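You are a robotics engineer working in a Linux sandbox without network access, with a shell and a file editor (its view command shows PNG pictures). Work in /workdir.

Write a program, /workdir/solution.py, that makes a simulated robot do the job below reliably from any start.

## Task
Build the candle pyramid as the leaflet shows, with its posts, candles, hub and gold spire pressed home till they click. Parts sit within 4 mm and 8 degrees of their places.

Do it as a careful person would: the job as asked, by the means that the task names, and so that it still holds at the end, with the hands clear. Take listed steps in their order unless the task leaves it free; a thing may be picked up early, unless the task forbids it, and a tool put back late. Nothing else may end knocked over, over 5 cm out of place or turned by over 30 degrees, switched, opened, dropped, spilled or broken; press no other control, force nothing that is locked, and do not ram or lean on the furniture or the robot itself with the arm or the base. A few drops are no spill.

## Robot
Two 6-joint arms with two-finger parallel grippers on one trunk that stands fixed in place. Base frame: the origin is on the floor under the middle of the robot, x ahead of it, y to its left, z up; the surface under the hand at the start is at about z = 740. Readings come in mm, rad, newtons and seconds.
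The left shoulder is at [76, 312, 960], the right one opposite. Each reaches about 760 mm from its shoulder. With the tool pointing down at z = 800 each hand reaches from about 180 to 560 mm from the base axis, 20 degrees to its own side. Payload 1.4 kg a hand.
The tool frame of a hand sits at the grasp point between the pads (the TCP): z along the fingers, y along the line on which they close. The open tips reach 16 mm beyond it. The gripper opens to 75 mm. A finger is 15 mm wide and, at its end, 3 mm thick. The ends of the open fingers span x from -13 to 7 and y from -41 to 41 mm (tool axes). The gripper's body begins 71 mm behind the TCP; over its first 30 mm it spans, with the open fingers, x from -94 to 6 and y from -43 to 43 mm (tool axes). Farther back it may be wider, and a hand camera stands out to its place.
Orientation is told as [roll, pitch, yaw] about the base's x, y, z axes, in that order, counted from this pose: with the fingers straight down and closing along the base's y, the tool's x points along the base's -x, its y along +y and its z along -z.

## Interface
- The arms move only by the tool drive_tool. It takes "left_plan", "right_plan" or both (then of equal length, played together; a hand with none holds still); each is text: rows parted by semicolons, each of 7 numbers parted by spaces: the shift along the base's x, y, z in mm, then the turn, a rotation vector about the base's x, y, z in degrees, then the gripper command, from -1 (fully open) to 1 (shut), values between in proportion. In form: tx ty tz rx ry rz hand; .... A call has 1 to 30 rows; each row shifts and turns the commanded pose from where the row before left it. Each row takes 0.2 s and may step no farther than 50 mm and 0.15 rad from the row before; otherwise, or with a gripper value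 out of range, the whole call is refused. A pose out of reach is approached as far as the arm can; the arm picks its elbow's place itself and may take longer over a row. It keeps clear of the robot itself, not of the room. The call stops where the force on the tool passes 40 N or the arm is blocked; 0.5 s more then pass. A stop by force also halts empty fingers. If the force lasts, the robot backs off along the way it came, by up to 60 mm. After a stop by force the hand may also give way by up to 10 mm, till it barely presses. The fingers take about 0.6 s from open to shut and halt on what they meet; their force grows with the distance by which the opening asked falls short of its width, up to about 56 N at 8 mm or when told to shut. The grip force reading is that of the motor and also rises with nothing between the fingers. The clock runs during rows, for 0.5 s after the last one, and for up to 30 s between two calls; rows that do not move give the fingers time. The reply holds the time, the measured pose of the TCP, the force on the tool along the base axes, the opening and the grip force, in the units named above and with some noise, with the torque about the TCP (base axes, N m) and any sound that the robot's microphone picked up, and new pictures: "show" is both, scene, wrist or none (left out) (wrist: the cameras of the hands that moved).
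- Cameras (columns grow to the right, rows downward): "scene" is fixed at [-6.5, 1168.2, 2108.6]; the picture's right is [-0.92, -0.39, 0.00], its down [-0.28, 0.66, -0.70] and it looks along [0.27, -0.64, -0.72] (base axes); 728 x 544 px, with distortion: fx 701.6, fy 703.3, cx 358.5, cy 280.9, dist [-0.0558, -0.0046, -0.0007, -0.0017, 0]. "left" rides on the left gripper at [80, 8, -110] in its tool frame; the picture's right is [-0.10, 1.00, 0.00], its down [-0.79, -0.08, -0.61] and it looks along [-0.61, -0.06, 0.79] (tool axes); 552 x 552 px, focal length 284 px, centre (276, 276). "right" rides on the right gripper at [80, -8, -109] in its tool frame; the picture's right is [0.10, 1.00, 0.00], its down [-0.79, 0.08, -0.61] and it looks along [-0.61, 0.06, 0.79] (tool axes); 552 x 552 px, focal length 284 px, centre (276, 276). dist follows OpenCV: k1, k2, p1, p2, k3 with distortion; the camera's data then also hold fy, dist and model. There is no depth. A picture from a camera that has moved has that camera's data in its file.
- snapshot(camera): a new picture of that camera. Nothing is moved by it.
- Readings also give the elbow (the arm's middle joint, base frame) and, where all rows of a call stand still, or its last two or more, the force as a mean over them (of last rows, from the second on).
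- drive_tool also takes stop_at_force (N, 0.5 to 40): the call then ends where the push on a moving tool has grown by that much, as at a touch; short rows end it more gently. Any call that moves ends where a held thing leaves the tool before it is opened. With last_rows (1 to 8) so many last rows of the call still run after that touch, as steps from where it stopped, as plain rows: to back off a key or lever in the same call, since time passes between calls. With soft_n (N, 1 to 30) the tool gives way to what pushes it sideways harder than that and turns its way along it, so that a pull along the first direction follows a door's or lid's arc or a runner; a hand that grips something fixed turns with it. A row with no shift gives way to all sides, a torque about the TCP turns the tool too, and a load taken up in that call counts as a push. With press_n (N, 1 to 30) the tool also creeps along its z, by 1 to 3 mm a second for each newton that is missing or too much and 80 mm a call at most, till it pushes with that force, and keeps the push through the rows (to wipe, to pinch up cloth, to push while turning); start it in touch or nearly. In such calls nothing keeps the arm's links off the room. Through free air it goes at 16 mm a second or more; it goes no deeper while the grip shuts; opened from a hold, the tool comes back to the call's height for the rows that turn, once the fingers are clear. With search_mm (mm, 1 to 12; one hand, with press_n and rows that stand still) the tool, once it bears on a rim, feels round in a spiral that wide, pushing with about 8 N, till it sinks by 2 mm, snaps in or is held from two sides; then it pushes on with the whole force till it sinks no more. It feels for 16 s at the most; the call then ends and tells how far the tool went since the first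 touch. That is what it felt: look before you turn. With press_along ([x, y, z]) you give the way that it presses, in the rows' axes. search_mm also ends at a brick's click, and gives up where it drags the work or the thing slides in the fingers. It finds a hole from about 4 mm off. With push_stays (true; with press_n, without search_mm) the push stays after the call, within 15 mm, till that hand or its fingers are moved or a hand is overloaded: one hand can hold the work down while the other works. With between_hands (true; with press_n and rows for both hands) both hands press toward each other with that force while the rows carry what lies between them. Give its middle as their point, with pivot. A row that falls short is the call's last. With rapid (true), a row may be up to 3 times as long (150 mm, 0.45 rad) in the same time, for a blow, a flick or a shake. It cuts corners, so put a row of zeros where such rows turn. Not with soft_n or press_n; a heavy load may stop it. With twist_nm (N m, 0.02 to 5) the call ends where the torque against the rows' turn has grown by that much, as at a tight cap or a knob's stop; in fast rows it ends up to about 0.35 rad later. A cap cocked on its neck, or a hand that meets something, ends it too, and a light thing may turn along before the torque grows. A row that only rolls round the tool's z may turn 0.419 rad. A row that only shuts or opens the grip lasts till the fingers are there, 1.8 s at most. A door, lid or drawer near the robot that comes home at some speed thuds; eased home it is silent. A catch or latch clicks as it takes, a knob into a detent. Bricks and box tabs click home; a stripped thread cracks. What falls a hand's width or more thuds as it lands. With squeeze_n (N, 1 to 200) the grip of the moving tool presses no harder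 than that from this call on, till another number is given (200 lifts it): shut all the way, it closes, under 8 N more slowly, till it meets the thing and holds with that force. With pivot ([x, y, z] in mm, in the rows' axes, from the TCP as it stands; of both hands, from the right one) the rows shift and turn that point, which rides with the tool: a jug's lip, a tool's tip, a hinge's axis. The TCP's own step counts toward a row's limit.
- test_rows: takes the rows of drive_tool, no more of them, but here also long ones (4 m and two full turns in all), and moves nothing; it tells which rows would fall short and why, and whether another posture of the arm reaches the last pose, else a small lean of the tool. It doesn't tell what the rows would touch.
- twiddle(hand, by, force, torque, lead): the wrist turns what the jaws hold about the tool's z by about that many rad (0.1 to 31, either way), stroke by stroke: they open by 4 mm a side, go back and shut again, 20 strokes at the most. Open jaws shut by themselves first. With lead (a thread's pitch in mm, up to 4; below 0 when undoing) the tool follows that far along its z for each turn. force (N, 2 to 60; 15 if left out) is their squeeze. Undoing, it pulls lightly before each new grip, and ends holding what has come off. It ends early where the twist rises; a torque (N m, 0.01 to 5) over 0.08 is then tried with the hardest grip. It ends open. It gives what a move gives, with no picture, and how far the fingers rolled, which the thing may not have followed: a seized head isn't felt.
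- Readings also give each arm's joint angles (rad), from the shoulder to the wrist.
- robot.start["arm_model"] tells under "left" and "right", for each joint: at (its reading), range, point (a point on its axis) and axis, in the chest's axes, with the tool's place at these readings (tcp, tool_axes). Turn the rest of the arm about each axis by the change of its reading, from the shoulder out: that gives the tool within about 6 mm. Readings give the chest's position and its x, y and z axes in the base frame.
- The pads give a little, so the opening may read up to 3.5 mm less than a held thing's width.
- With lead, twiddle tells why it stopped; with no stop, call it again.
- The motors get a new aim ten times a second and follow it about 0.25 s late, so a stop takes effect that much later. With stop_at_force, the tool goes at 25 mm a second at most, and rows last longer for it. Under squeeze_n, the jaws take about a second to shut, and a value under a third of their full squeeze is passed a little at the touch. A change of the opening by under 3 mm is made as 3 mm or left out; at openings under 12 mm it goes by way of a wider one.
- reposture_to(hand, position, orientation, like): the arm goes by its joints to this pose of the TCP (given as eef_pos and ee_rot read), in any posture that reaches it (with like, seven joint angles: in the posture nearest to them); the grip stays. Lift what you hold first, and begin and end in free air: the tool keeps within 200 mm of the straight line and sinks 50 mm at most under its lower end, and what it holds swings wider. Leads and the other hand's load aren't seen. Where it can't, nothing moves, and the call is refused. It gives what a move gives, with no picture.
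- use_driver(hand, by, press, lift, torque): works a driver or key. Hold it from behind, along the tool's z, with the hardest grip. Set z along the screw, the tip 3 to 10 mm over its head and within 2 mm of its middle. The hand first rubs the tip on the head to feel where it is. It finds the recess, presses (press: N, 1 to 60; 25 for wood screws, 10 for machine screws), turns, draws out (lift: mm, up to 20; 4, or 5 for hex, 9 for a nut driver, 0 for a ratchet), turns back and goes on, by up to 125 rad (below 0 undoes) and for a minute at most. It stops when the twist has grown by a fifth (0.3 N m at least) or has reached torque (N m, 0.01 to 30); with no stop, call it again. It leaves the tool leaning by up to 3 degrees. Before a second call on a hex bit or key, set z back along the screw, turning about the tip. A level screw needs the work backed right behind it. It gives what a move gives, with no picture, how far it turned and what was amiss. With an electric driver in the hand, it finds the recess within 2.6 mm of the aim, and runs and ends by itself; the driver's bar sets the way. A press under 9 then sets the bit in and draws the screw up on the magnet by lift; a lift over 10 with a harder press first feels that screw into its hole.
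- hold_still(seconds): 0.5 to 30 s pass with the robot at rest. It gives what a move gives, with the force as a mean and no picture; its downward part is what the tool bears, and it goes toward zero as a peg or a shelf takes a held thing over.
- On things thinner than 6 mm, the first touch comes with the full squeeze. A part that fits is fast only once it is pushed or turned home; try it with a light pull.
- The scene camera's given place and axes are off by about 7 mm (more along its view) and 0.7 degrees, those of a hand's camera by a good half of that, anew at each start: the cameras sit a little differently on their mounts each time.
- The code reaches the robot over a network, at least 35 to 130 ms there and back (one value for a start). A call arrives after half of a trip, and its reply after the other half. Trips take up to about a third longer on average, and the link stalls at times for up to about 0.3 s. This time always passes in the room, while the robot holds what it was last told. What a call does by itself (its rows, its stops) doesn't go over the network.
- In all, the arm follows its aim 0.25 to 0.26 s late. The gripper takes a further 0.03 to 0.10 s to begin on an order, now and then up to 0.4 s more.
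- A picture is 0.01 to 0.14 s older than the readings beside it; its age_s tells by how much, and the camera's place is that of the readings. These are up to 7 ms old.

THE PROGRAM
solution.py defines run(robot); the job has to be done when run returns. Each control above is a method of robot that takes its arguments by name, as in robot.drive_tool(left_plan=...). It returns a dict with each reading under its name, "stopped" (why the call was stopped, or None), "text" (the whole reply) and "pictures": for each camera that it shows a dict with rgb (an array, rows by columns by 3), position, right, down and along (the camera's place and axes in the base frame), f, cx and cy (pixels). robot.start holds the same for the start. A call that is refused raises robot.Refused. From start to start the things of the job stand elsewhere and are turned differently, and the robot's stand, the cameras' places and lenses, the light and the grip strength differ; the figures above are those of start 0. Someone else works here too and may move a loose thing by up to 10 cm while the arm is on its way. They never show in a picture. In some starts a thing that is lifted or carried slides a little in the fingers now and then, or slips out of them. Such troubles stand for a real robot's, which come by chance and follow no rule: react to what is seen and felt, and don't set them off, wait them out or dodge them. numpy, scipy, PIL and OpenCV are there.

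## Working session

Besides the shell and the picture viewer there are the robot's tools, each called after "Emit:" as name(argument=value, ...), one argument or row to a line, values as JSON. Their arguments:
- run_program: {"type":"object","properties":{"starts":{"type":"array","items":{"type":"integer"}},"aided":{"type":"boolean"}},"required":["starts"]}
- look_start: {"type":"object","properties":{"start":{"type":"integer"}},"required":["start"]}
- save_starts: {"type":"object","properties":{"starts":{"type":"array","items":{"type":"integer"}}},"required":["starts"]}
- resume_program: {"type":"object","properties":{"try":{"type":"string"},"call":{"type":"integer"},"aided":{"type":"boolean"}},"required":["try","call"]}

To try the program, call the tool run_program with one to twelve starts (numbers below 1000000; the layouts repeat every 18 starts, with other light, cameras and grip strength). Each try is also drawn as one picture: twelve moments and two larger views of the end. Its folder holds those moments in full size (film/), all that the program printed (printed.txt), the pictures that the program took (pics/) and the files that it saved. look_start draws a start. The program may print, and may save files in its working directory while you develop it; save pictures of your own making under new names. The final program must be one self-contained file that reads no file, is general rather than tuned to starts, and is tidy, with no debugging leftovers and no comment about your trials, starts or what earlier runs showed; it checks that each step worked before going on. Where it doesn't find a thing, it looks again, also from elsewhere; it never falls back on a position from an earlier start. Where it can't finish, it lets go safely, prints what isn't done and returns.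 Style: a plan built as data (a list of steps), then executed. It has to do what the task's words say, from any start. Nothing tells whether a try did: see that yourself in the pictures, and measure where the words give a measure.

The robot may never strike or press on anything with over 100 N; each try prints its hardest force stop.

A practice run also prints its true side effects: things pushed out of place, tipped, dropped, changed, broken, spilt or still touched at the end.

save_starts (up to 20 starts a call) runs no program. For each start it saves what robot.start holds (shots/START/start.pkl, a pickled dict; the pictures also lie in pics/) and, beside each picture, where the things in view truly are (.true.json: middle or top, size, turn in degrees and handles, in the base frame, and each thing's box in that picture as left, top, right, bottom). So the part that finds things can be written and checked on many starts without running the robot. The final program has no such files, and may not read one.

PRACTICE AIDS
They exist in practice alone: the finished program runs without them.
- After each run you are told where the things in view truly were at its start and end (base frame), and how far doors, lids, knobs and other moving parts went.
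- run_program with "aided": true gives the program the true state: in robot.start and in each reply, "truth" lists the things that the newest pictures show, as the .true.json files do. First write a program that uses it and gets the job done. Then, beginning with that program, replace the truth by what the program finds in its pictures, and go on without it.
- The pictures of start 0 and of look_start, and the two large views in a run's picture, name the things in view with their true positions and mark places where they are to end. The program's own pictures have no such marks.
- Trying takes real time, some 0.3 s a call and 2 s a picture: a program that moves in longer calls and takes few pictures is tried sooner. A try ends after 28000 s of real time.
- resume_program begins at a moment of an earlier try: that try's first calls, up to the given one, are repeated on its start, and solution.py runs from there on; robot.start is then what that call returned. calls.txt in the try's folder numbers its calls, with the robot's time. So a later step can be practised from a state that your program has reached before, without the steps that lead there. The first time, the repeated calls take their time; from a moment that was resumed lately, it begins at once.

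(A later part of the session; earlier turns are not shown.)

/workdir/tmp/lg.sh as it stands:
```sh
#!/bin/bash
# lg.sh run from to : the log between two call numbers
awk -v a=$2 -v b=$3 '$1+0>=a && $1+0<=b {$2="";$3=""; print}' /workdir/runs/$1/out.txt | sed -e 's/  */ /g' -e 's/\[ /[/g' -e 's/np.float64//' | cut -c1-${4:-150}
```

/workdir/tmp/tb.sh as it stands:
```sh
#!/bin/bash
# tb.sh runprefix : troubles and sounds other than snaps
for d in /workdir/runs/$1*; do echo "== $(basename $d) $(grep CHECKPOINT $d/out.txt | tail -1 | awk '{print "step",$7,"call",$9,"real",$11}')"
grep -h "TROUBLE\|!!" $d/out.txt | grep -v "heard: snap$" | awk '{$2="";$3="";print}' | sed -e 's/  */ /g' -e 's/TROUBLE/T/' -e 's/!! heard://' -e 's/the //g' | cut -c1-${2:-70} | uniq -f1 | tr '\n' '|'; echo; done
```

Emit:
run_program(
  starts=[436,437,438,439,440,441,443,444,445,446,447,448],
)

```text
start 436: the program ran to its end; ended at 1270 s after 774 calls; force stops 0; side effects: none; picture: runs/038_start436/film.png
truly, at the start (base frame, mm): pyramid base middle [501.0, -47.0, 772.0], turned -89.0 degrees; turntable middle [534.0, 152.0, 821.0], turned -97.0 degrees; little fir middle [398.0, 311.0, 767.0], turned -80.0 degrees; little fir middle [312.0, 99.0, 767.0], turned -100.0 degrees; little toadstool middle [353.0, 157.0, 760.0], turned -73.0 degrees; crown plate middle [568.0, -264.0, 745.0], turned -99.0 degrees; fan vane middle [418.0, -204.0, 766.0], turned -8.0 degrees; fan vane middle [411.0, -250.0, 766.0], turned -8.0 degrees; fan vane middle [404.0, -295.0, 766.0], turned -8.0 degrees; fan vane middle [397.0, -341.0, 766.0], turned -8.0 degrees; fan vane middle [391.0, -386.0, 766.0], turned -8.0 degrees; fan vane middle [384.0, -432.0,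 766.0], turned -8.0 degrees; turned post middle [525.0, 401.0, 821.0], turned -91.0 degrees; red candle middle [465.0, 402.0, 781.0], turned -91.0 degrees; turned post middle [524.0, 346.0, 821.0], turned -91.0 degrees; red candle middle [464.0, 347.0, 781.0], turned -91.0 degrees
truly, at the end (base frame, mm): pyramid base middle [503.0, -48.0, 772.0], turned -89.0 degrees; turntable middle [503.0, -48.0, 844.0], turned -89.0 degrees; little fir middle [518.0, -20.0, 798.0], turned 159.0 degrees; little fir middle [519.0, -74.0, 798.0], turned 78.0 degrees; little toadstool middle [472.0, -48.0, 791.0], turned -42.0 degrees; crown plate middle [495.0, -34.0, 890.0], turned 31.0 degrees; fan vane middle [450.0, -19.0, 939.0], turned 152.0 degrees; fan vane middle [501.0, 12.0, 939.0], turned 92.0 degrees; fan vane middle [451.0, -77.0, 939.0], turned -151.0 degrees; fan vane middle [555.0, -77.0, 939.0], turned -29.0 degrees; fan vane middle [505.0, -108.0, 939.0], turned -88.0 degrees; fan vane middle [554.0, -16.0, 939.0], turned 31.0 degrees; turned post middle [469.0, 9.0, 824.0], turned -144.0 degrees; red candle middle [548.0, -124.0, 797.0], turned -159.0 degrees; turned post middle [570.0, -47.0, 824.0], turned -171.0 degrees; red candle middle [546.0, 29.0, 797.0], turned -149.0 degrees
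fit the crown plate: the right arm stopped short

start 437: the program ran to its end; ended at 1185 s after 700 calls; force stops 0; side effects: none; picture: runs/038_start437/film.png
truly, at the start (base frame, mm): pyramid base middle [459.0, -37.0, 772.0], turned -103.0 degrees; turntable middle [630.0, 160.0, 821.0], turned -88.0 degrees; little fir middle [383.0, 341.0, 767.0], turned -55.0 degrees; little fir middle [514.0, 185.0, 767.0], turned -84.0 degrees; little toadstool middle [428.0, 159.0, 760.0], turned -84.0 degrees; crown plate middle [519.0, -269.0, 745.0], turned -75.0 degrees; fan vane middle [316.0, -207.0, 766.0], turned 5.0 degrees; fan vane middle [321.0, -253.0, 766.0], turned 5.0 degrees; fan vane middle [325.0, -299.0, 766.0], turned 5.0 degrees; fan vane middle [329.0, -345.0, 766.0], turned 5.0 degrees; fan vane middle [334.0, -391.0, 766.0], turned 5.0 degrees; fan vane middle [338.0, -437.0, 766.0], turned 5.0 degrees; turned post middle [505.0, 377.0, 821.0], turned -80.0 degrees; red candle middle [446.0, 367.0, 781.0], turned -80.0 degrees; turned post middle [514.0, 323.0, 821.0], turned -80.0 degrees; red candle middle [455.0, 313.0, 781.0], turned -80.0 degrees
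truly, at the end (base frame, mm): pyramid base middle [460.0, -37.0, 772.0], turned -104.0 degrees; turntable middle [459.0, -37.0, 844.0], turned -104.0 degrees; little fir middle [481.0, -14.0, 798.0], turned 150.0 degrees; little fir middle [468.0, -67.0, 798.0], turned 25.0 degrees; little toadstool middle [429.0, -29.0, 791.0], turned -70.0 degrees; crown plate middle [476.0, -41.0, 890.0], turned -104.0 degrees; fan vane middle [445.0, -95.0, 939.0], turned -104.0 degrees; fan vane middle [401.0, -52.0, 939.0], turned -166.0 degrees; fan vane middle [416.0, 4.0, 939.0], turned 136.0 degrees; fan vane middle [474.0, 21.0, 939.0], turned 76.0 degrees; fan vane middle [502.0, -79.0, 939.0], turned -44.0 degrees; fan vane middle [517.0, -21.0, 939.0], turned 16.0 degrees; turned post middle [414.0, -85.0, 824.0], turned -128.0 degrees; red candle middle [374.0, -17.0, 797.0], turned -139.0 degrees; turned post middle [524.0, -53.0, 824.0], turned -169.0 degrees; red candle middle [520.0, 26.0, 797.0], turned -145.0 degrees

start 438: the program ran to its end; ended at 1172 s after 711 calls; force stops 0; side effects: none; picture: runs/038_start438/film.png
truly, at the start (base frame, mm): pyramid base middle [468.0, -52.0, 772.0], turned -94.0 degrees; turntable middle [548.0, 168.0, 821.0], turned -90.0 degrees; little fir middle [475.0, 330.0, 767.0], turned -91.0 degrees; little fir middle [431.0, 268.0, 767.0], turned -90.0 degrees; little toadstool middle [443.0, 167.0, 760.0], turned -125.0 degrees; crown plate middle [556.0, -275.0, 745.0], turned -81.0 degrees; fan vane middle [384.0, -200.0, 766.0], turned 2.0 degrees; fan vane middle [386.0, -246.0, 766.0], turned 2.0 degrees; fan vane middle [388.0, -292.0, 766.0], turned 2.0 degrees; fan vane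 middle [390.0, -338.0, 766.0], turned 2.0 degrees; fan vane middle [392.0, -384.0, 766.0], turned 2.0 degrees; fan vane middle [394.0, -430.0, 766.0], turned 2.0 degrees; turned post middle [637.0, 381.0, 821.0], turned -92.0 degrees; red candle middle [577.0, 384.0, 781.0], turned -92.0 degrees; turned post middle [634.0, 326.0, 821.0], turned -92.0 degrees; red candle middle [574.0, 329.0, 781.0], turned -92.0 degrees
truly, at the end (base frame, mm): pyramid base middle [468.0, -52.0, 772.0], turned -94.0 degrees; turntable middle [467.0, -51.0, 844.0], turned -94.0 degrees; little fir middle [485.0, -25.0, 798.0], turned 145.0 degrees; little fir middle [481.0, -79.0, 798.0], turned 41.0 degrees; little toadstool middle [437.0, -49.0, 791.0], turned -111.0 degrees; crown plate middle [484.0, -53.0, 890.0], turned -94.0 degrees; fan vane middle [413.0, -77.0, 939.0], turned -154.0 degrees; fan vane middle [464.0, -111.0, 939.0], turned -94.0 degrees; fan vane middle [521.0, -25.0, 939.0], turned 26.0 degrees; fan vane middle [418.0, -18.0, 939.0], turned 146.0 degrees; fan vane middle [517.0, -85.0, 939.0], turned -34.0 degrees; fan vane middle [471.0, 9.0, 939.0], turned 86.0 degrees; turned post middle [438.0, 8.0, 824.0], turned -139.0 degrees; red candle middle [380.0, -46.0, 797.0], turned -150.0 degrees; turned post middle [431.0, -106.0, 824.0], turned -124.0 degrees; red candle middle [516.0, 22.0, 797.0], turned -154.0 degrees

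start 439: the program ran to its end; ended at 1228 s after 756 calls; force stops 0; side effects: none; picture: runs/038_start439/film.png
truly, at the start (base frame, mm): pyramid base middle [462.0, -38.0, 772.0], turned -80.0 degrees; turntable middle [553.0, 147.0, 821.0], turned -89.0 degrees; little fir middle [365.0, 340.0, 767.0], turned -68.0 degrees; little fir middle [477.0, 161.0, 767.0], turned -97.0 degrees; little toadstool middle [323.0, 168.0, 760.0], turned -91.0 degrees; crown plate middle [534.0, -271.0, 745.0], turned -75.0 degrees; fan vane middle [390.0, -247.0, 766.0], turned -4.0 degrees; fan vane middle [386.0, -293.0, 766.0], turned -4.0 degrees; fan vane middle [382.0, -339.0, 766.0], turned -4.0 degrees; fan vane middle [379.0, -385.0, 766.0], turned -4.0 degrees; fan vane middle [375.0, -431.0, 766.0], turned -4.0 degrees; fan vane middle [372.0, -476.0, 766.0], turned -4.0 degrees; turned post middle [540.0, 377.0, 821.0], turned -58.0 degrees; red candle middle [489.0, 345.0, 781.0], turned -58.0 degrees; turned post middle [569.0, 331.0, 821.0], turned -58.0 degrees; red candle middle [519.0, 299.0, 781.0], turned -58.0 degrees
truly, at the end (base frame, mm): pyramid base middle [463.0, -38.0, 772.0], turned -80.0 degrees; turntable middle [462.0, -38.0, 844.0], turned -78.0 degrees; little fir middle [472.0, -8.0, 798.0], turned 175.0 degrees; little fir middle [483.0, -60.0, 798.0], turned 50.0 degrees; little toadstool middle [432.0, -44.0, 791.0], turned -35.0 degrees; crown plate middle [480.0, -35.0, 890.0], turned -80.0 degrees; fan vane middle [449.0, 21.0, 939.0], turned 102.0 degrees; fan vane middle [405.0, -19.0, 939.0], turned 162.0 degrees; fan vane middle [417.0, -77.0, 939.0], turned -139.0 degrees; fan vane middle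 [475.0, -96.0, 939.0], turned -78.0 degrees; fan vane middle [519.0, -56.0, 939.0], turned -18.0 degrees; fan vane middle [506.0, 3.0, 939.0], turned 42.0 degrees; turned post middle [441.0, -100.0, 824.0], turned -87.0 degrees; red candle middle [376.0, -54.0, 797.0], turned -103.0 degrees; turned post middle [528.0, -26.0, 824.0], turned -134.0 degrees; red candle middle [520.0, -105.0, 797.0], turned -99.0 degrees

start 440: the program ran to its end; ended at 1168 s after 728 calls; force stops 0; side effects: none; picture: runs/038_start440/film.png
truly, at the start (base frame, mm): pyramid base middle [476.0, -102.0, 772.0], turned -77.0 degrees; turntable middle [607.0, 95.0, 821.0], turned -77.0 degrees; little fir middle [432.0, 292.0, 767.0], turned -94.0 degrees; little fir middle [389.0, 166.0, 767.0], turned -106.0 degrees; little toadstool middle [412.0, 62.0, 760.0], turned -81.0 degrees; crown plate middle [647.0, -337.0, 745.0], turned -88.0 degrees; fan vane middle [387.0, -275.0, 766.0], turned 11.0 degrees; fan vane middle [395.0, -321.0, 766.0], turned 11.0 degrees; fan vane middle [404.0, -366.0, 766.0], turned 11.0 degrees; fan vane middle [414.0, -411.0, 766.0], turned 11.0 degrees; fan vane middle [423.0, -456.0, 766.0], turned 11.0 degrees; fan vane middle [432.0, -501.0, 766.0], turned 11.0 degrees; turned post middle [550.0, 362.0, 821.0], turned -64.0 degrees; red candle middle [496.0, 336.0, 781.0], turned -64.0 degrees; turned post middle [574.0, 312.0, 821.0], turned -64.0 degrees; red candle middle [520.0, 286.0, 781.0], turned -64.0 degrees
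truly, at the end (base frame, mm): pyramid base middle [477.0, -103.0, 772.0], turned -78.0 degrees; turntable middle [477.0, -103.0, 844.0], turned -79.0 degrees; little fir middle [487.0, -73.0, 798.0], turned 166.0 degrees; little fir middle [498.0, -126.0, 798.0], turned 50.0 degrees; little toadstool middle [447.0, -108.0, 791.0], turned -34.0 degrees; crown plate middle [494.0, -99.0, 890.0], turned -78.0 degrees; fan vane middle [420.0, -83.0, 939.0], turned 161.0 degrees; fan vane middle [466.0, -44.0, 939.0], turned 101.0 degrees; fan vane middle [432.0, -142.0, 939.0], turned -139.0 degrees; fan vane middle [489.0, -161.0, 939.0], turned -79.0 degrees; fan vane middle [534.0, -122.0, 939.0], turned -19.0 degrees; fan vane middle [522.0, -63.0, 939.0], turned 41.0 degrees; turned post middle [457.0, -165.0, 824.0], turned -98.0 degrees; red candle middle [536.0, -168.0, 797.0], turned -107.0 degrees; turned post middle [542.0, -88.0, 824.0], turned -141.0 degrees; red candle middle [505.0, -19.0, 797.0], turned -97.0 degrees

start 441: the program ran to its end; ended at 1198 s after 741 calls; force stops 0; side effects: none; picture: runs/038_start441/film.png
truly, at the start (base frame, mm): pyramid base middle [466.0, -29.0, 772.0], turned -89.0 degrees; turntable middle [652.0, 139.0, 821.0], turned -87.0 degrees; little fir middle [352.0, 330.0, 767.0], turned -91.0 degrees; little fir middle [492.0, 177.0, 767.0], turned -76.0 degrees; little toadstool middle [415.0, 174.0, 760.0], turned -115.0 degrees; crown plate middle [540.0, -257.0, 745.0], turned -96.0 degrees; fan vane middle [344.0, -219.0, 766.0], turned 8.0 degrees; fan vane middle [350.0, -265.0, 766.0], turned 8.0 degrees; fan vane middle [357.0, -311.0, 766.0], turned 8.0 degrees;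 fan vane middle [363.0, -356.0, 766.0], turned 8.0 degrees; fan vane middle [369.0, -402.0, 766.0], turned 8.0 degrees; fan vane middle [375.0, -447.0, 766.0], turned 8.0 degrees; turned post middle [631.0, 377.0, 821.0], turned -67.0 degrees; red candle middle [576.0, 353.0, 781.0], turned -67.0 degrees; turned post middle [653.0, 327.0, 821.0], turned -67.0 degrees; red candle middle [598.0, 303.0, 781.0], turned -67.0 degrees
truly, at the end (base frame, mm): pyramid base middle [466.0, -29.0, 772.0], turned -89.0 degrees; turntable middle [465.0, -29.0, 844.0], turned -89.0 degrees; little fir middle [482.0, -55.0, 798.0], turned -10.0 degrees; little fir middle [480.0, -1.0, 798.0], turned -170.0 degrees; little toadstool middle [434.0, -29.0, 791.0], turned -98.0 degrees; crown plate middle [483.0, -29.0, 890.0], turned -89.0 degrees; fan vane middle [467.0, -89.0, 939.0], turned -89.0 degrees; fan vane middle [518.0, -58.0, 939.0], turned -29.0 degrees; fan vane middle [516.0, 2.0, 939.0], turned 31.0 degrees; fan vane middle [413.0, 0.0, 939.0], turned 151.0 degrees; fan vane middle [414.0, -59.0, 939.0], turned -150.0 degrees; fan vane middle [464.0, 31.0, 939.0], turned 91.0 degrees; turned post middle [433.0, -87.0, 824.0], turned -95.0 degrees; red candle middle [511.0, -105.0, 797.0], turned -111.0 degrees; turned post middle [532.0, -28.0, 824.0], turned -151.0 degrees; red candle middle [378.0, -30.0, 797.0], turned -108.0 degrees

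start 443: the program ran to its end; ended at 1270 s after 770 calls; force stops 0; side effects: none; picture: runs/038_start443/film.png
truly, at the start (base frame, mm): pyramid base middle [501.0, -37.0, 772.0], turned -82.0 degrees; turntable middle [469.0, 172.0, 821.0], turned -99.0 degrees; little fir middle [451.0, 360.0, 767.0], turned -120.0 degrees; little fir middle [463.0, 265.0, 767.0], turned -64.0 degrees; little toadstool middle [332.0, 141.0, 760.0], turned -57.0 degrees; crown plate middle [531.0, -282.0, 745.0], turned -95.0 degrees; fan vane middle [363.0, -258.0, 766.0], turned -10.0 degrees; fan vane middle [355.0, -303.0, 766.0], turned -10.0 degrees; fan vane middle [347.0, -349.0, 766.0], turned -10.0 degrees; fan vane middle [339.0, -394.0, 766.0], turned -10.0 degrees; fan vane middle [331.0, -439.0, 766.0], turned -10.0 degrees; fan vane middle [323.0, -484.0, 766.0], turned -10.0 degrees; turned post middle [634.0, 375.0, 821.0], turned -95.0 degrees; red candle middle [574.0, 380.0, 781.0], turned -95.0 degrees; turned post middle [629.0, 320.0, 821.0], turned -95.0 degrees; red candle middle [569.0, 325.0, 781.0], turned -95.0 degrees
truly, at the end (base frame, mm): pyramid base middle [501.0, -37.0, 772.0], turned -82.0 degrees; turntable middle [501.0, -37.0, 844.0], turned -134.0 degrees; little fir middle [530.0, -29.0, 798.0], turned 76.0 degrees; little fir middle [493.0, -67.0, 798.0], turned 8.0 degrees; little toadstool middle [479.0, -15.0, 791.0], turned -65.0 degrees; crown plate middle [518.0, -36.0, 890.0], turned -82.0 degrees; fan vane middle [363.0, -258.0, 766.0], turned -10.0 degrees; fan vane middle [355.0, -303.0, 766.0], turned -10.0 degrees; fan vane middle [347.0, -349.0, 766.0], turned -10.0 degrees; fan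 vane middle [339.0, -394.0, 766.0], turned -10.0 degrees; fan vane middle [331.0, -439.0, 766.0], turned -10.0 degrees; fan vane middle [323.0, -484.0, 766.0], turned -10.0 degrees; turned post middle [460.0, 15.0, 824.0], turned -138.0 degrees; red candle middle [414.0, -50.0, 797.0], turned -158.0 degrees; turned post middle [566.0, -28.0, 824.0], turned -172.0 degrees; red candle middle [555.0, -107.0, 797.0], turned -131.0 degrees
fit the hub: the hub is not home
fit the hub: the hub is not home
fit the hub: the hub is not home
fit the hub: the hub is not home
fit the hub: the hub is not home
fit the hub: the hub is not home
fit the hub: the hub is not home
lution.py", line 1203, in send
    raise Trouble(f"the {arm.name} arm stopped short")
          ~~~~~~~^^^^^^^^^^^^^^^^^^^^^^^^^^^^^^^^^^^^^
  File "solution.py", line 2271, in tinit
    if ST['troubles'] > MAX_TROUBLES: raise Abort
                                      ^^^^^^^^^^^
<run_path>.Abort

start 444: the program ran to its end; ended at 1370 s after 804 calls; force stops 0; side effects: none; picture: runs/038_start444/film.png
truly, at the start (base frame, mm): pyramid base middle [507.0, -61.0, 772.0], turned -75.0 degrees; turntable middle [505.0, 143.0, 821.0], turned -79.0 degrees; little fir middle [306.0, 222.0, 767.0], turned -62.0 degrees; little fir middle [400.0, 108.0, 767.0], turned -107.0 degrees; little toadstool middle [287.0, 135.0, 760.0], turned -122.0 degrees; crown plate middle [555.0, -301.0, 745.0], turned -86.0 degrees; fan vane middle [401.0, -283.0, 766.0], turned -14.0 degrees; fan vane middle [389.0, -328.0, 766.0], turned -14.0 degrees; fan vane middle [377.0, -372.0, 766.0], turned -14.0 degrees; fan vane middle [366.0, -417.0, 766.0], turned -15.0 degrees; fan vane middle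 [354.0, -461.0, 766.0], turned -15.0 degrees; fan vane middle [343.0, -506.0, 766.0], turned -15.0 degrees; turned post middle [541.0, 360.0, 821.0], turned -83.0 degrees; red candle middle [481.0, 353.0, 781.0], turned -83.0 degrees; turned post middle [548.0, 305.0, 821.0], turned -83.0 degrees; red candle middle [488.0, 298.0, 781.0], turned -83.0 degrees
truly, at the end (base frame, mm): pyramid base middle [617.0, -64.0, 772.0], turned -130.0 degrees; turntable middle [616.0, -64.0, 844.0], turned -73.0 degrees; little fir middle [639.0, -86.0, 798.0], turned 13.0 degrees; little fir middle [624.0, -34.0, 798.0], turned -164.0 degrees; little toadstool middle [586.0, -73.0, 791.0], turned -156.0 degrees; crown plate middle [630.0, -74.0, 891.0], turned -130.0 degrees; fan vane middle [599.0, -7.0, 939.0], turned 107.0 degrees; fan vane middle [558.0, -51.0, 939.0], turned 167.0 degrees; fan vane middle [576.0, -108.0, 939.0], turned -133.0 degrees; fan vane middle [634.0, -122.0, 939.0], turned -73.0 degrees; fan vane middle [675.0, -78.0, 939.0], turned -13.0 degrees; fan vane middle [657.0, -21.0, 939.0], turned 47.0 degrees; turned post middle [555.0, -87.0, 824.0], turned -165.0 degrees; red candle middle [699.0, -33.0, 797.0], turned 175.0 degrees; turned post middle [628.0, 1.0, 825.0], turned -174.0 degrees; red candle middle [549.0, -8.0, 797.0], turned 180.0 degrees
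align the turntable: the crown plate does not show where it should

start 445: the program ran to its end; ended at 1157 s after 723 calls; force stops 0; side effects: none; picture: runs/038_start445/film.png
truly, at the start (base frame, mm): pyramid base middle [496.0, -67.0, 772.0], turned -92.0 degrees; turntable middle [574.0, 131.0, 821.0], turned -92.0 degrees; little fir middle [453.0, 284.0, 767.0], turned -64.0 degrees; little fir middle [343.0, 117.0, 767.0], turned -63.0 degrees; little toadstool middle [489.0, 110.0, 760.0], turned -85.0 degrees; crown plate middle [520.0, -283.0, 745.0], turned -101.0 degrees; fan vane middle [379.0, -233.0, 766.0], turned 2.0 degrees; fan vane middle [381.0, -279.0, 766.0], turned 2.0 degrees; fan vane middle [382.0, -325.0, 766.0], turned 2.0 degrees; fan vane middle [384.0, -371.0, 766.0], turned 2.0 degrees; fan vane middle [385.0, -417.0, 766.0], turned 2.0 degrees; fan vane middle [387.0, -463.0, 766.0], turned 2.0 degrees; turned post middle [569.0, 373.0, 821.0], turned -82.0 degrees; red candle middle [509.0, 365.0, 781.0], turned -82.0 degrees; turned post middle [577.0, 319.0, 821.0], turned -82.0 degrees; red candle middle [517.0, 310.0, 781.0], turned -82.0 degrees
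truly, at the end (base frame, mm): pyramid base middle [497.0, -68.0, 772.0], turned -93.0 degrees; turntable middle [497.0, -68.0, 844.0], turned -92.0 degrees; little fir middle [513.0, -42.0, 798.0], turned 177.0 degrees; little fir middle [511.0, -95.0, 798.0], turned 78.0 degrees; little toadstool middle [466.0, -67.0, 791.0], turned -58.0 degrees; crown plate middle [513.0, -69.0, 890.0], turned -93.0 degrees; fan vane middle [494.0, -128.0, 939.0], turned -93.0 degrees; fan vane middle [550.0, -40.0, 939.0], turned 27.0 degrees; fan vane middle [547.0, -101.0, 939.0], turned -33.0 degrees; fan vane middle [443.0, -94.0, 939.0], turned -155.0 degrees; fan vane middle [499.0, -8.0, 939.0], turned 87.0 degrees; fan vane middle [446.0, -36.0, 939.0], turned 147.0 degrees; turned post middle [461.0, -124.0, 824.0], turned -123.0 degrees; red candle middle [537.0, -147.0, 797.0], turned -133.0 degrees; turned post middle [467.0, -10.0, 824.0], turned -123.0 degrees; red candle middle [409.0, -64.0, 797.0], turned -123.0 degrees

start 446: the program ran to its end; ended at 1133 s after 702 calls; force stops 0; side effects: none; picture: runs/038_start446/film.png
truly, at the start (base frame, mm): pyramid base middle [460.0, -50.0, 772.0], turned -96.0 degrees; turntable middle [468.0, 133.0, 821.0], turned -105.0 degrees; little fir middle [302.0, 229.0, 767.0], turned -57.0 degrees; little fir middle [317.0, 145.0, 767.0], turned -114.0 degrees; little toadstool middle [373.0, 144.0, 760.0], turned -65.0 degrees; crown plate middle [564.0, -285.0, 745.0], turned -93.0 degrees; fan vane middle [417.0, -270.0, 766.0], turned -8.0 degrees; fan vane middle [410.0, -316.0, 766.0], turned -8.0 degrees; fan vane middle [403.0, -362.0, 766.0], turned -8.0 degrees; fan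 vane middle [397.0, -407.0, 766.0], turned -8.0 degrees; fan vane middle [390.0, -453.0, 766.0], turned -8.0 degrees; fan vane middle [384.0, -498.0, 766.0], turned -8.0 degrees; turned post middle [519.0, 362.0, 821.0], turned -89.0 degrees; red candle middle [459.0, 361.0, 781.0], turned -89.0 degrees; turned post middle [520.0, 307.0, 821.0], turned -89.0 degrees; red candle middle [460.0, 306.0, 781.0], turned -89.0 degrees
truly, at the end (base frame, mm): pyramid base middle [460.0, -50.0, 772.0], turned -97.0 degrees; turntable middle [460.0, -49.0, 844.0], turned -95.0 degrees; little fir middle [473.0, -77.0, 798.0], turned -17.0 degrees; little fir middle [478.0, -24.0, 798.0], turned 174.0 degrees; little toadstool middle [429.0, -46.0, 791.0], turned -35.0 degrees; crown plate middle [477.0, -51.0, 890.0], turned -96.0 degrees; fan vane middle [412.0, -14.0, 939.0], turned 144.0 degrees; fan vane middle [405.0, -73.0, 939.0], turned -158.0 degrees; fan vane middle [454.0, -109.0, 939.0], turned -96.0 degrees; fan vane middle [466.0, 10.0, 939.0], turned 84.0 degrees; fan vane middle [509.0, -85.0, 939.0], turned -36.0 degrees; fan vane middle [515.0, -25.0, 939.0], turned 24.0 degrees; turned post middle [526.0, -57.0, 824.0], turned 178.0 degrees; red candle middle [373.0, -40.0, 797.0], turned -147.0 degrees; turned post middle [421.0, -103.0, 824.0], turned -127.0 degrees; red candle middle [513.0, 21.0, 797.0], turned -146.0 degrees

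start 447: the program ran to its end; ended at 1373 s after 828 calls; force stops 0; side effects: none; picture: runs/038_start447/film.png
truly, at the start (base frame, mm): pyramid base middle [490.0, -85.0, 772.0], turned -92.0 degrees; turntable middle [613.0, 101.0, 821.0], turned -72.0 degrees; little fir middle [472.0, 218.0, 767.0], turned -84.0 degrees; little fir middle [365.0, 246.0, 767.0], turned -98.0 degrees; little toadstool middle [352.0, 118.0, 760.0], turned -106.0 degrees; crown plate middle [569.0, -303.0, 745.0], turned -84.0 degrees; fan vane middle [357.0, -278.0, 766.0], turned 4.0 degrees; fan vane middle [359.0, -324.0, 766.0], turned 4.0 degrees; fan vane middle [362.0, -370.0, 766.0], turned 4.0 degrees; fan vane middle [365.0, -416.0, 766.0], turned 4.0 degrees; fan vane middle [368.0, -462.0, 766.0], turned 4.0 degrees; fan vane middle [371.0, -508.0, 766.0], turned 4.0 degrees; turned post middle [615.0, 370.0, 821.0], turned -103.0 degrees; red candle middle [557.0, 384.0, 781.0], turned -103.0 degrees; turned post middle [603.0, 316.0, 821.0], turned -103.0 degrees; red candle middle [544.0, 330.0, 781.0], turned -103.0 degrees
truly, at the end (base frame, mm): pyramid base middle [492.0, -86.0, 772.0], turned -92.0 degrees; turntable middle [492.0, -86.0, 844.0], turned -92.0 degrees; little fir middle [507.0, -113.0, 798.0], turned 39.0 degrees; little fir middle [508.0, -59.0, 798.0], turned 145.0 degrees; little toadstool middle [461.0, -85.0, 791.0], turned -81.0 degrees; crown plate middle [509.0, -87.0, 890.0], turned -92.0 degrees; fan vane middle [543.0, -117.0, 939.0], turned -32.0 degrees; fan vane middle [490.0, -146.0, 939.0], turned -92.0 degrees; fan vane middle [494.0, -26.0, 939.0], turned 88.0 degrees; fan vane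 middle [441.0, -54.0, 939.0], turned 148.0 degrees; fan vane middle [438.0, -113.0, 939.0], turned -153.0 degrees; fan vane middle [544.0, -58.0, 939.0], turned 28.0 degrees; turned post middle [558.0, -89.0, 824.0], turned 179.0 degrees; red candle middle [404.0, -82.0, 797.0], turned -153.0 degrees; turned post middle [461.0, -28.0, 824.0], turned -147.0 degrees; red candle middle [539.0, -12.0, 797.0], turned -161.0 degrees
fit the spire: the right arm stopped short

start 448: the program ran to its end; ended at 1252 s after 774 calls; force stops 0; side effects: none; picture: runs/038_start448/film.png
truly, at the start (base frame, mm): pyramid base middle [489.0, -36.0, 772.0], turned -103.0 degrees; turntable middle [622.0, 167.0, 821.0], turned -79.0 degrees; little fir middle [312.0, 222.0, 767.0], turned -85.0 degrees; little fir middle [342.0, 273.0, 767.0], turned -52.0 degrees; little toadstool middle [446.0, 191.0, 760.0], turned -124.0 degrees; crown plate middle [553.0, -276.0, 745.0], turned -78.0 degrees; fan vane middle [408.0, -237.0, 766.0], turned -17.0 degrees; fan vane middle [394.0, -281.0, 766.0], turned -17.0 degrees; fan vane middle [380.0, -325.0, 766.0], turned -17.0 degrees; fan vane middle [367.0, -369.0, 766.0], turned -17.0 degrees; fan vane middle [353.0, -413.0, 766.0], turned -17.0 degrees; fan vane middle [340.0, -457.0, 766.0], turned -17.0 degrees; turned post middle [504.0, 409.0, 821.0], turned -66.0 degrees; red candle middle [449.0, 384.0, 781.0], turned -66.0 degrees; turned post middle [527.0, 359.0, 821.0], turned -66.0 degrees; red candle middle [472.0, 334.0, 781.0], turned -66.0 degrees
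truly, at the end (base frame, mm): pyramid base middle [489.0, -35.0, 772.0], turned -103.0 degrees; turntable middle [489.0, -35.0, 844.0], turned -103.0 degrees; little fir middle [510.0, -12.0, 798.0], turned 68.0 degrees; little fir middle [498.0, -65.0, 798.0], turned 20.0 degrees; little toadstool middle [459.0, -28.0, 791.0], turned -132.0 degrees; crown plate middle [506.0, -39.0, 890.0], turned -103.0 degrees; fan vane middle [503.0, 23.0, 939.0], turned 77.0 degrees; fan vane middle [446.0, 6.0, 939.0], turned 137.0 degrees; fan vane middle [431.0, -51.0, 939.0], turned -165.0 degrees; fan vane middle [533.0, -76.0, 939.0], turned -43.0 degrees; fan vane middle [475.0, -93.0, 939.0], turned -103.0 degrees; fan vane middle [547.0, -18.0, 939.0], turned 17.0 degrees; turned post middle [444.0, -84.0, 824.0], turned -119.0 degrees; red candle middle [515.0, -120.0, 797.0], turned -144.0 degrees; turned post middle [470.0, 28.0, 824.0], turned -113.0 degrees; red candle middle [549.0, 29.0, 797.0], turned -132.0 degrees
```

```bash
cd /workdir; tmp/tb.sh 038 220 | head -70
```

```text
== 038_start436 step 25 call 774 real 2313
230 !! stopped in row 2 (left hand): arm was blocked; commanded pose is now measured one|230 T left arm stopped short|231  snap / stopped in row 8 (left hand): arm was blocked; commanded pose is now measured one|231 T left arm stopped short|382 !! stopped in row 5 (right hand): held thing left tool; commanded pose is now measured one|382 T right arm stopped short|
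== 038_start437 step 25 call 700 real 2087

== 038_start438 step 25 call 711 real 2076

== 038_start439 step 25 call 756 real 2260

== 038_start440 step 25 call 728 real 2186
226 !! stopped in row 4 (left hand): arm was blocked; commanded pose is now measured one|226 T left arm stopped short|227  snap / stopped in row 8 (left hand): arm was blocked; commanded pose is now measured one|227 T left arm stopped short|
== 038_start441 step 25 call 741 real 2183

== 038_start443 step 14 call 403 real 1214
393  pop|410 !! stopped in row 4 (right hand): arm was blocked (hand on something outside); commanded pose is now measured one|410 T right arm stopped short|411  pop, pop, pop / stopped in row 9 (right hand): arm was blocked (hand on something outside); commanded pose is now measured one|411 T right arm stopped short|412  snap, snap|463 T hub is not home|475  snap / stopped in row 3 (left hand): arm was blocked (hand on something outside); commanded pose is now measured one|475 T left arm stopped short|499  pop|510 T hub is not home|521 !! stopped in row 4 (left hand): arm was blocked (hand on something outside); commanded pose is now measured one|521 T left arm stopped short|522  snap / stopped in row 9 (left hand): arm was blocked (hand on something outside); commanded pose is now measured one|522 T left arm stopped short|543  pop|557 T hub is not home|569 !! stopped in row 3 (left hand): arm was blocked (hand on something outside); commanded pose is now measured one|569 T left arm stopped short|570  pop / stopped in row 9 (left hand): arm was blocked (hand on something outside); commanded pose is now measured one|570 T left arm stopped short|608 T hub is not home|619 !! stopped in row 3 (left hand): arm was blocked (hand on something outside); commanded pose is now measured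 one|619 T left arm stopped short|620  snap, pop / stopped in row 9 (left hand): arm was blocked (hand on something outside); commanded pose is now measured one|620 T left arm stopped short|621 !! stopped in row 9 (left hand): arm was blocked (hand on something outside); commanded pose is now measured one|621 T left arm stopped short|622 !! stopped in row 9 (left hand): arm was blocked (hand on something outside); commanded pose is now measured one|622 T left arm stopped short|658 T hub is not home|670 !! stopped in row 4 (left hand): arm was blocked (hand on something outside); commanded pose is now measured one|670 T left arm stopped short|671 !! stopped in row 8 (left hand): arm was blocked (hand on something outside); commanded pose is now measured one|671 T left arm stopped short|672  pop / stopped in row 8 (left hand): arm was blocked (hand on something outside); commanded pose is now measured one|672 T left arm stopped short|692  pop|707 T hub is not home|719 !! stopped in row 4 (left hand): arm was blocked (hand on something outside); commanded pose is now measured one|719 T left arm stopped short|720  snap / stopped in row 8 (left hand): arm was blocked (hand on something outside); commanded pose is now measured one|720 T left arm stopped short|744  pop|758 T hub is not home|769 !! stopped in row 3 (left hand): arm was blocked (hand on something outside); commanded pose is now measured one|769 T left arm stopped short|770  pop, snap / stopped in row 8 (left hand): arm was blocked (hand on something outside); commanded pose is now measured one|770 T left arm stopped short|if MAX_TS: raise Abort|
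== 038_start444 step 25 call 804 real 2432
206  snap / stopped in row 2 (left hand): arm was blocked; commanded pose is now measured one|206 T left arm stopped short|739  pop, pop, pop|751  pop|774 T crown plate does not show where it should|787  snap / stopped in row 3 (right hand): arm was blocked (hand on something outside); commanded pose is now measured one|787 T right arm stopped short|
== 038_start445 step 25 call 723 real 2150
227 !! stopped in row 4 (left hand): arm was blocked; commanded pose is now measured one|227 T left arm stopped short|228  snap / stopped in row 8 (left hand): arm was blocked; commanded pose is now measured one|228 T left arm stopped short|
== 038_start446 step 25 call 702 real 2098

== 038_start447 step 25 call 828 real 2426
241 !! stopped in row 3 (left hand): arm was blocked; commanded pose is now measured one|241 T left arm stopped short|242  snap / stopped in row 7 (left hand): arm was blocked; commanded pose is now measured one|242 T left arm stopped short|704 !! stopped in row 5 (right hand): held thing left tool; commanded pose is now measured one|704 T right arm stopped short|797 !! stopped in row 7 (left hand): arm was blocked; commanded pose is now measured one|797 T left arm stopped short|798  snap / stopped in row 9 (left hand): arm was blocked; commanded pose is now measured one|798 T left arm stopped short|
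== 038_start448 step 25 call 774 real 2343
219  snap / stopped in row 3 (left hand): arm was blocked; commanded pose is now measured one|219 T left arm stopped short|709  pop, pop, pop|710  snap, snap, snap|
```

```bash
cd /workdir && tmp/lg.sh 038_start443 356 464 170 | cut -c1-170
```

```text
356 line <296.2 122.1 806.4 p22 h76> err [-0.44 -1.02 -2.02] F [0.5 0.4 -1.6]
357 look right crown 0.78/166
357 pick right crown plate <18.6 0.0 18.2 p37 h0>
357 reach right crown plate <18.6 0.0 18.2 p37 h0> 48.50
358 travel right <295.9 117.3 803.2 p37 h75> [0.06 -0.23 -1.24] q3 1.83
359 look right crown 0.78/161
360 line <296.7 117.6 772.2 p37 h75> err [0.91 -0.19 0.73] F [0. 0.7 0.8]
361 look right crown 0.77/164
362 line <296.6 117.6 758.2 p37 h75> err [-0.35 -1.15 0.24] F [-0.6 -0.1 0.9]
363 grip 0.00 gap 39.2 F [-0.27 -0.25 1.02]
364 line <296.4 116.9 806.9 p37 h75> err [-0.38 -0. -1.99] F [-0.1 0.4 -1.3]
365 look right crown 0.80/164 hand [24.64 -0.1 3.72]
365 seating
366 travel right <520.7 -30.9 954.3 p37 h8> [0.53 -0.06 0.17] q3 1.10
366 stand_by
367 travel left <404.3 68.7 1003.5 p52 h-48> [0.94 -0.12 -1.68] q3 2.00
368 WATCH right crown 0.73/88 base 0.81/40 OFF [0.73 -0.1 50.29] tilt 0.4 hand [24.31 -0.05 3.56]
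369 look right crown 0.70/159 base 0.82/81 OFF [0.04 1.69 50.89] tilt 0.4 hand [24.35 0.12 4.31]
370 enter 26.90 13.20
372 WATCH right crown 0.79/97 base 0.82/39 OFF [-0.24 -0.67 31.98] tilt 0.2 hand [24.2 0.09 4.07]
373 look right crown 0.68/160 base 0.83/87 OFF [-0.15 -2.65 31.49] tilt 0.2 hand [24.28 0.14 4.44]
375 WATCH right crown 0.78/97 base 0.82/40 OFF [0.19 -0.49 29.13] tilt 0.2 hand [24.37 0.22 4.86]
376 look right crown 0.71/163 base 0.82/90 OFF [-0.05 0.33 29.33] tilt 0.2 hand [24.3 0.16 4.62]
377 line <520.4 -31.2 926.8 p36 h8> err [-0.31 0.31 0.85] F [0.2 0.6 0.3] OFF [-0.16 0.75 23.75] tilt 0.2
377 sink 13.20
378 line <520.1 -30.9 922.1 p36 h8> err [-0.39 -0.19 1.15] F [0.4 -0.4 1.4] OFF [-0.62 0.78 19.42] tilt 0.1
379 line <520.1 -30.8 917.8 p36 h8> err [0.2 -0.13 -0.36] F [-0.3 -0.1 0.7] OFF [-0.01 0.56 13.53] tilt 0.2
379 enter 11.20 3
380 line <520.4 -31.6 917.5 p36 h8> err [-0.4 2.05 -0.25] F [-0.4 -0.3 0.6] OFF [0.41 1.92 13.44] tilt 0.2
381 WATCH right crown 0.80/92 base 0.81/41 OFF [0.79 1.96 14.02] tilt 0.2 hand [24.22 0.16 4.58]
382 look right crown 0.71/145 base 0.82/92 OFF [0.75 1.32 13.75] tilt 0.2 hand [24.27 0.16 4.61]
383 line <520.4 -31.5 917.5 p36 h8> err [0.16 0.07 -2.94] F [0.2 -0.8 -0.2] OFF [-0.13 -0.07 10.75] tilt 0.2
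384 WATCH right crown 0.78/92 base 0.82/41 OFF [-0.13 0.11 10.14] tilt 0.1 hand [24.39 0.2 4.83]
385 look right crown 0.71/143 base 0.81/94 OFF [-0.4 1.32 10.39] tilt 0.1 hand [24.34 0.13 4.58]
386 line <520.9 -31.8 917.5 p36 h8> err [-0.54 0.67 -2.07] F [-0.5 -0.2 -0.3] OFF [-0.42 0.95 11.66] tilt 0.4
387 WATCH right crown 0.78/93 base 0.80/41 OFF [-0.1 0.94 11.59] tilt 0.4 hand [24.3 0.15 4.7 ]
388 look right crown 0.71/145 base 0.81/91 OFF [-0.22 1.77 11.86] tilt 0.4 hand [24.38 0.13 4.54]
389 line <521.0 -31.9 917.4 p36 h8> err [1.53 0.12 1.71] F [0.1 1.2 -0.1] OFF [1.14 -0.73 15.33] tilt 0.2
390 WATCH right crown 0.78/95 base 0.83/39 OFF [1.22 -0.71 15.29] tilt 0.3 hand [24.38 0.15 4.62]
391 look right crown 0.70/155 base 0.81/92 OFF [1.09 -0.43 15.35] tilt 0.2 hand [24.41 0.13 4.52]
392 line <522.5 -31.5 911.0 p36 h8> err [0.53 -0.33 3.05] F [-0.5 0.3 2.5] OFF [1.29 -0.97 10.33] tilt 0.1
393 !! heard: pop
393 line <520.9 -32.0 917.4 p36 h8> err [0.03 0.21 -4.95] F [-0.5 0.5 0. ] OFF [-0.6 0.04 8.82] tilt 0.4
394 WATCH right crown 0.81/88 base 0.83/39 OFF [-0.88 0.54 9.97] tilt 2.9 hand [24.11 0.14 3.48]
395 look right crown 0.70/135 base 0.83/92 OFF [-0.8 -0.03 9.83] tilt 2.7 hand [24.4 0.12 3.73]
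396 line <521.4 -32.1 910.2 p36 h8> err [0.49 -0.51 1.92] F [0.3 0.8 1. ] OFF [-0.64 -0.71 9.12] tilt 2.7
396 sink 3
397 line <521.8 -32.6 906.6 p36 h8> err [0.2 0.27 0.96] F [0. -0.1 0. ] OFF [-0.27 -0.56 4.54] tilt 2.6
397 bottom_out
397 let_go right base
398 relax F [0.6 -0.8 -0.8] OFF [-0.47 0.38 4.09] tilt 2.5
399 grip 46.30 gap 45.8 F [0.58 0.09 -0.09]
400 line <521.4 -31.8 951.9 p36 h8> err [-1.29 -1.17 -3.11] F [0.6 0.3 -0.7]
401 WATCH right crown 0.73/99 base 0.83/38
402 look right crown 0.79/118 base 0.81/35
402 misfit 0.94 aside -0.66 high 0.0 deg, clicks 6 popped 1
403 CHECKPOINT before step 14 call 403 real 1214 s
403 === STEP 14 fit the hub
403 press_on crown plate <56.0 0.0 10.0 p0 h0>
404 travel left <285.0 330.0 1000.0 p14 h0> [0.94 -2.05 -0.41] q3 1.95
405 travel right <552.1 -29.7 930.7 p49 h28> [0.82 -0.38 -1.08] q3 1.48
406 look right crown 0.70/76 base 0.80/16
408 line <552.4 -32.0 907.3 p49 h28> err [1.19 0.86 3.01] F [-0.7 -0.5 0.2]
409 push 7 F [-0.6 0.2 7.6] gap 0.0
410 !! stopped in row 4 (right hand): the arm was blocked (hand on something outside); the commanded pose is now the measured one
410 TROUBLE the right arm stopped short
410 push 12 F [0. 0. 0.7] gap 0.0
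411 !! heard: pop, pop, pop / stopped in row 9 (right hand): the arm was blocked (hand on something outside); the commanded pose is now the measured one
411 TROUBLE the right arm stopped short
411 push 16 F [1. 0.8 1.5] gap 0.0
412 !! heard: snap, snap
412 relax F [2.5 1.2 1.5]
413 line <561.8 -26.9 927.2 p53 h28> err [-6.39 -3.15 -10.39] F [-0.3 -0.6 -0.7]
413 press_on crown plate <-28.0 48.5 10.0 p0 h0>
414 travel right <465.5 6.1 931.8 p36 h38> [-2.15 -3.69 -5.04] q3 1.45
415 look right crown 0.77/106 base 0.85/82
417 line <465.7 5.9 909.8 p37 h38> err [0.87 1.42 2.5 ] F [0.3 0.2 1.7]
418 push 7 F [-2. -0.7 9. ] gap 0.0
419 push 12 F [-2.3 -1.4 15.6] gap 0.0
420 push 16 F [-3.4 -2.1 19.4] gap 0.0
421 push 20 F [-3.1 -2.9 21. ] gap 0.0
422 push 25 F [-2.9 -2.1 20.3] gap 0.0
423 relax F [-0.7 -1.4 1.2]
424 line <466.5 7.5 927.0 p38 h37> err [-0.09 -0.59 -0.25] F [-0.1 0. -0.6]
424 press_on crown plate <-28.0 -48.5 10.0 p0 h0>
425 travel right <479.5 -89.4 931.7 p36 h38> [-2.17 1.62 1.82] q3 1.66
426 look right crown 0.80/99 base 0.83/113
428 line <478.8 -90.0 910.2 p37 h38> err [1. 0.81 1.78] F [0.2 0.2 1.4]
429 push 7 F [-2.7 -0.6 7.9] gap 0.0
430 push 12 F [-2. -0.9 14.3] gap 0.0
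431 push 16 F [-3. -0.8 18. ] gap 0.0
432 push 20 F [-3.4 -1.3 22.8] gap 0.0
433 push 25 F [-3.2 -1.9 23.8] gap 0.0
434 relax F [-0.7 0.7 1.3]
435 line <480.6 -90.0 926.9 p37 h38> err [0.83 -0.1 -0.34] F [0.1 0.3 -1.1]
435 fit fit the hub
435 misfit 435.68 aside -172.27 high 0.0 deg, clicks 6 popped 2
435 pick right hub <-4.2 3.5 21.7 p37 h-40>
435 reach right hub <-4.2 3.5 21.7 p37 h-40> 71.00
436 travel right <500.9 -464.1 807.1 p36 h-73> [-0.85 0.57 -0.57] q3 1.62
437 look right hub 0.85/161
438 line <500.5 -464.2 775.8 p36 h-73> err [-1.07 0.81 -0.06] F [0.5 -0.2 1.2]
439 look right hub 0.81/137
440 line <500.4 -464.3 761.8 p36 h-74> err [-1.17 0.56 -1. ] F [1.2 0.3 0.6]
441 grip 0.00 gap 56.3 F [0.52 0.08 0.53]
442 line <499.2 -463.6 794.6 p36 h-73> err [0.16 -0.08 -0.38] F [0. -0.2 -0.8]
443 look right hub 0.78/123 hand [7.2 -0.02 20.22]
443 seating
444 travel right <497.8 -34.3 968.9 p36 h5> [0.82 -0.84 -1.61] q3 1.18
444 stand_by
445 travel left <380.2 96.9 1029.1 p52 h-48> [3.89 -1.84 -4.48] q3 2.02
446 WATCH right hub 0.85/36 base 0.80/49 OFF [2.69 -1.08 33.8 ] tilt 0.6 hand [6.6 0.08 21.36]
447 look right hub 0.70/121 turnta 0.74/100 base 0.85/37 OFF [2.7 -0.72 34.04] tilt 0.4 hand [6.34 -0.01 21.52]
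448 enter 12 1.50
450 WATCH right hub 0.78/45 base 0.79/45 OFF [-1.32 -0.68 15.41] tilt 0.4 hand [6.43 -0.05 21.33]
451 look right hub 0.69/122 turnta 0.76/97 base 0.86/71 OFF [-1.1 -1.76 15.42] tilt 0.3 hand [6.32 -0.06 21.55]
453 WATCH right hub 0.75/53 base 0.79/45 OFF [-0.28 -0.78 15.32] tilt 0.5 hand [6.3 -0.03 21.67]
454 look right hub 0.68/125 turnta 0.78/97 base 0.86/66 OFF [-0.28 -0.68 15.39] tilt 0.3 hand [6.32 -0.05 21.59]
455 line <496.3 -35.2 941.5 p36 h5> err [-0.32 1.07 2.29] F [0.6 -0.8 0. ] OFF [-0. 0.41 10.29] tilt 0.4
455 sink 1.50
456 line <496.0 -34.1 938.2 p36 h5> err [0.27 0. 2.58] F [0. 0.2 0.1] OFF [0.28 0.28 7.39] tilt 0.2
457 line <496.0 -34.2 935.3 p36 h5> err [-0.28 0.25 2.17] F [1.2 -0.2 0. ] OFF [-0.12 0.64 4.06] tilt 0.2
458 line <495.8 -33.9 934.9 p36 h5> err [0. -0.06 2.36] F [0. -0.7 0.5] OFF [-0.03 0.58 3.86] tilt 0.2
458 bottom_out
458 let_go right turntable
459 relax F [1.5 0.2 -0.4] OFF [0.25 0.43 3.67] tilt 0.1
460 grip 63.80 gap 64.0 F [0.98 0.4 0.27]
461 line <496.0 -33.9 983.0 p36 h5> err [0.57 -0.18 -1.94] F [-1. -1.3 -1.8]
462 WATCH right hub 0.69/73 base 0.80/44
463 look right hub 0.81/159 base 0.86/33
463 misfit 0.60 aside 1.69 high 0.1 deg, clicks 6 popped 2
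463 TROUBLE the hub is not home
463 recover hub
464 relax F [-0.4 -1.4 -0.9]
```

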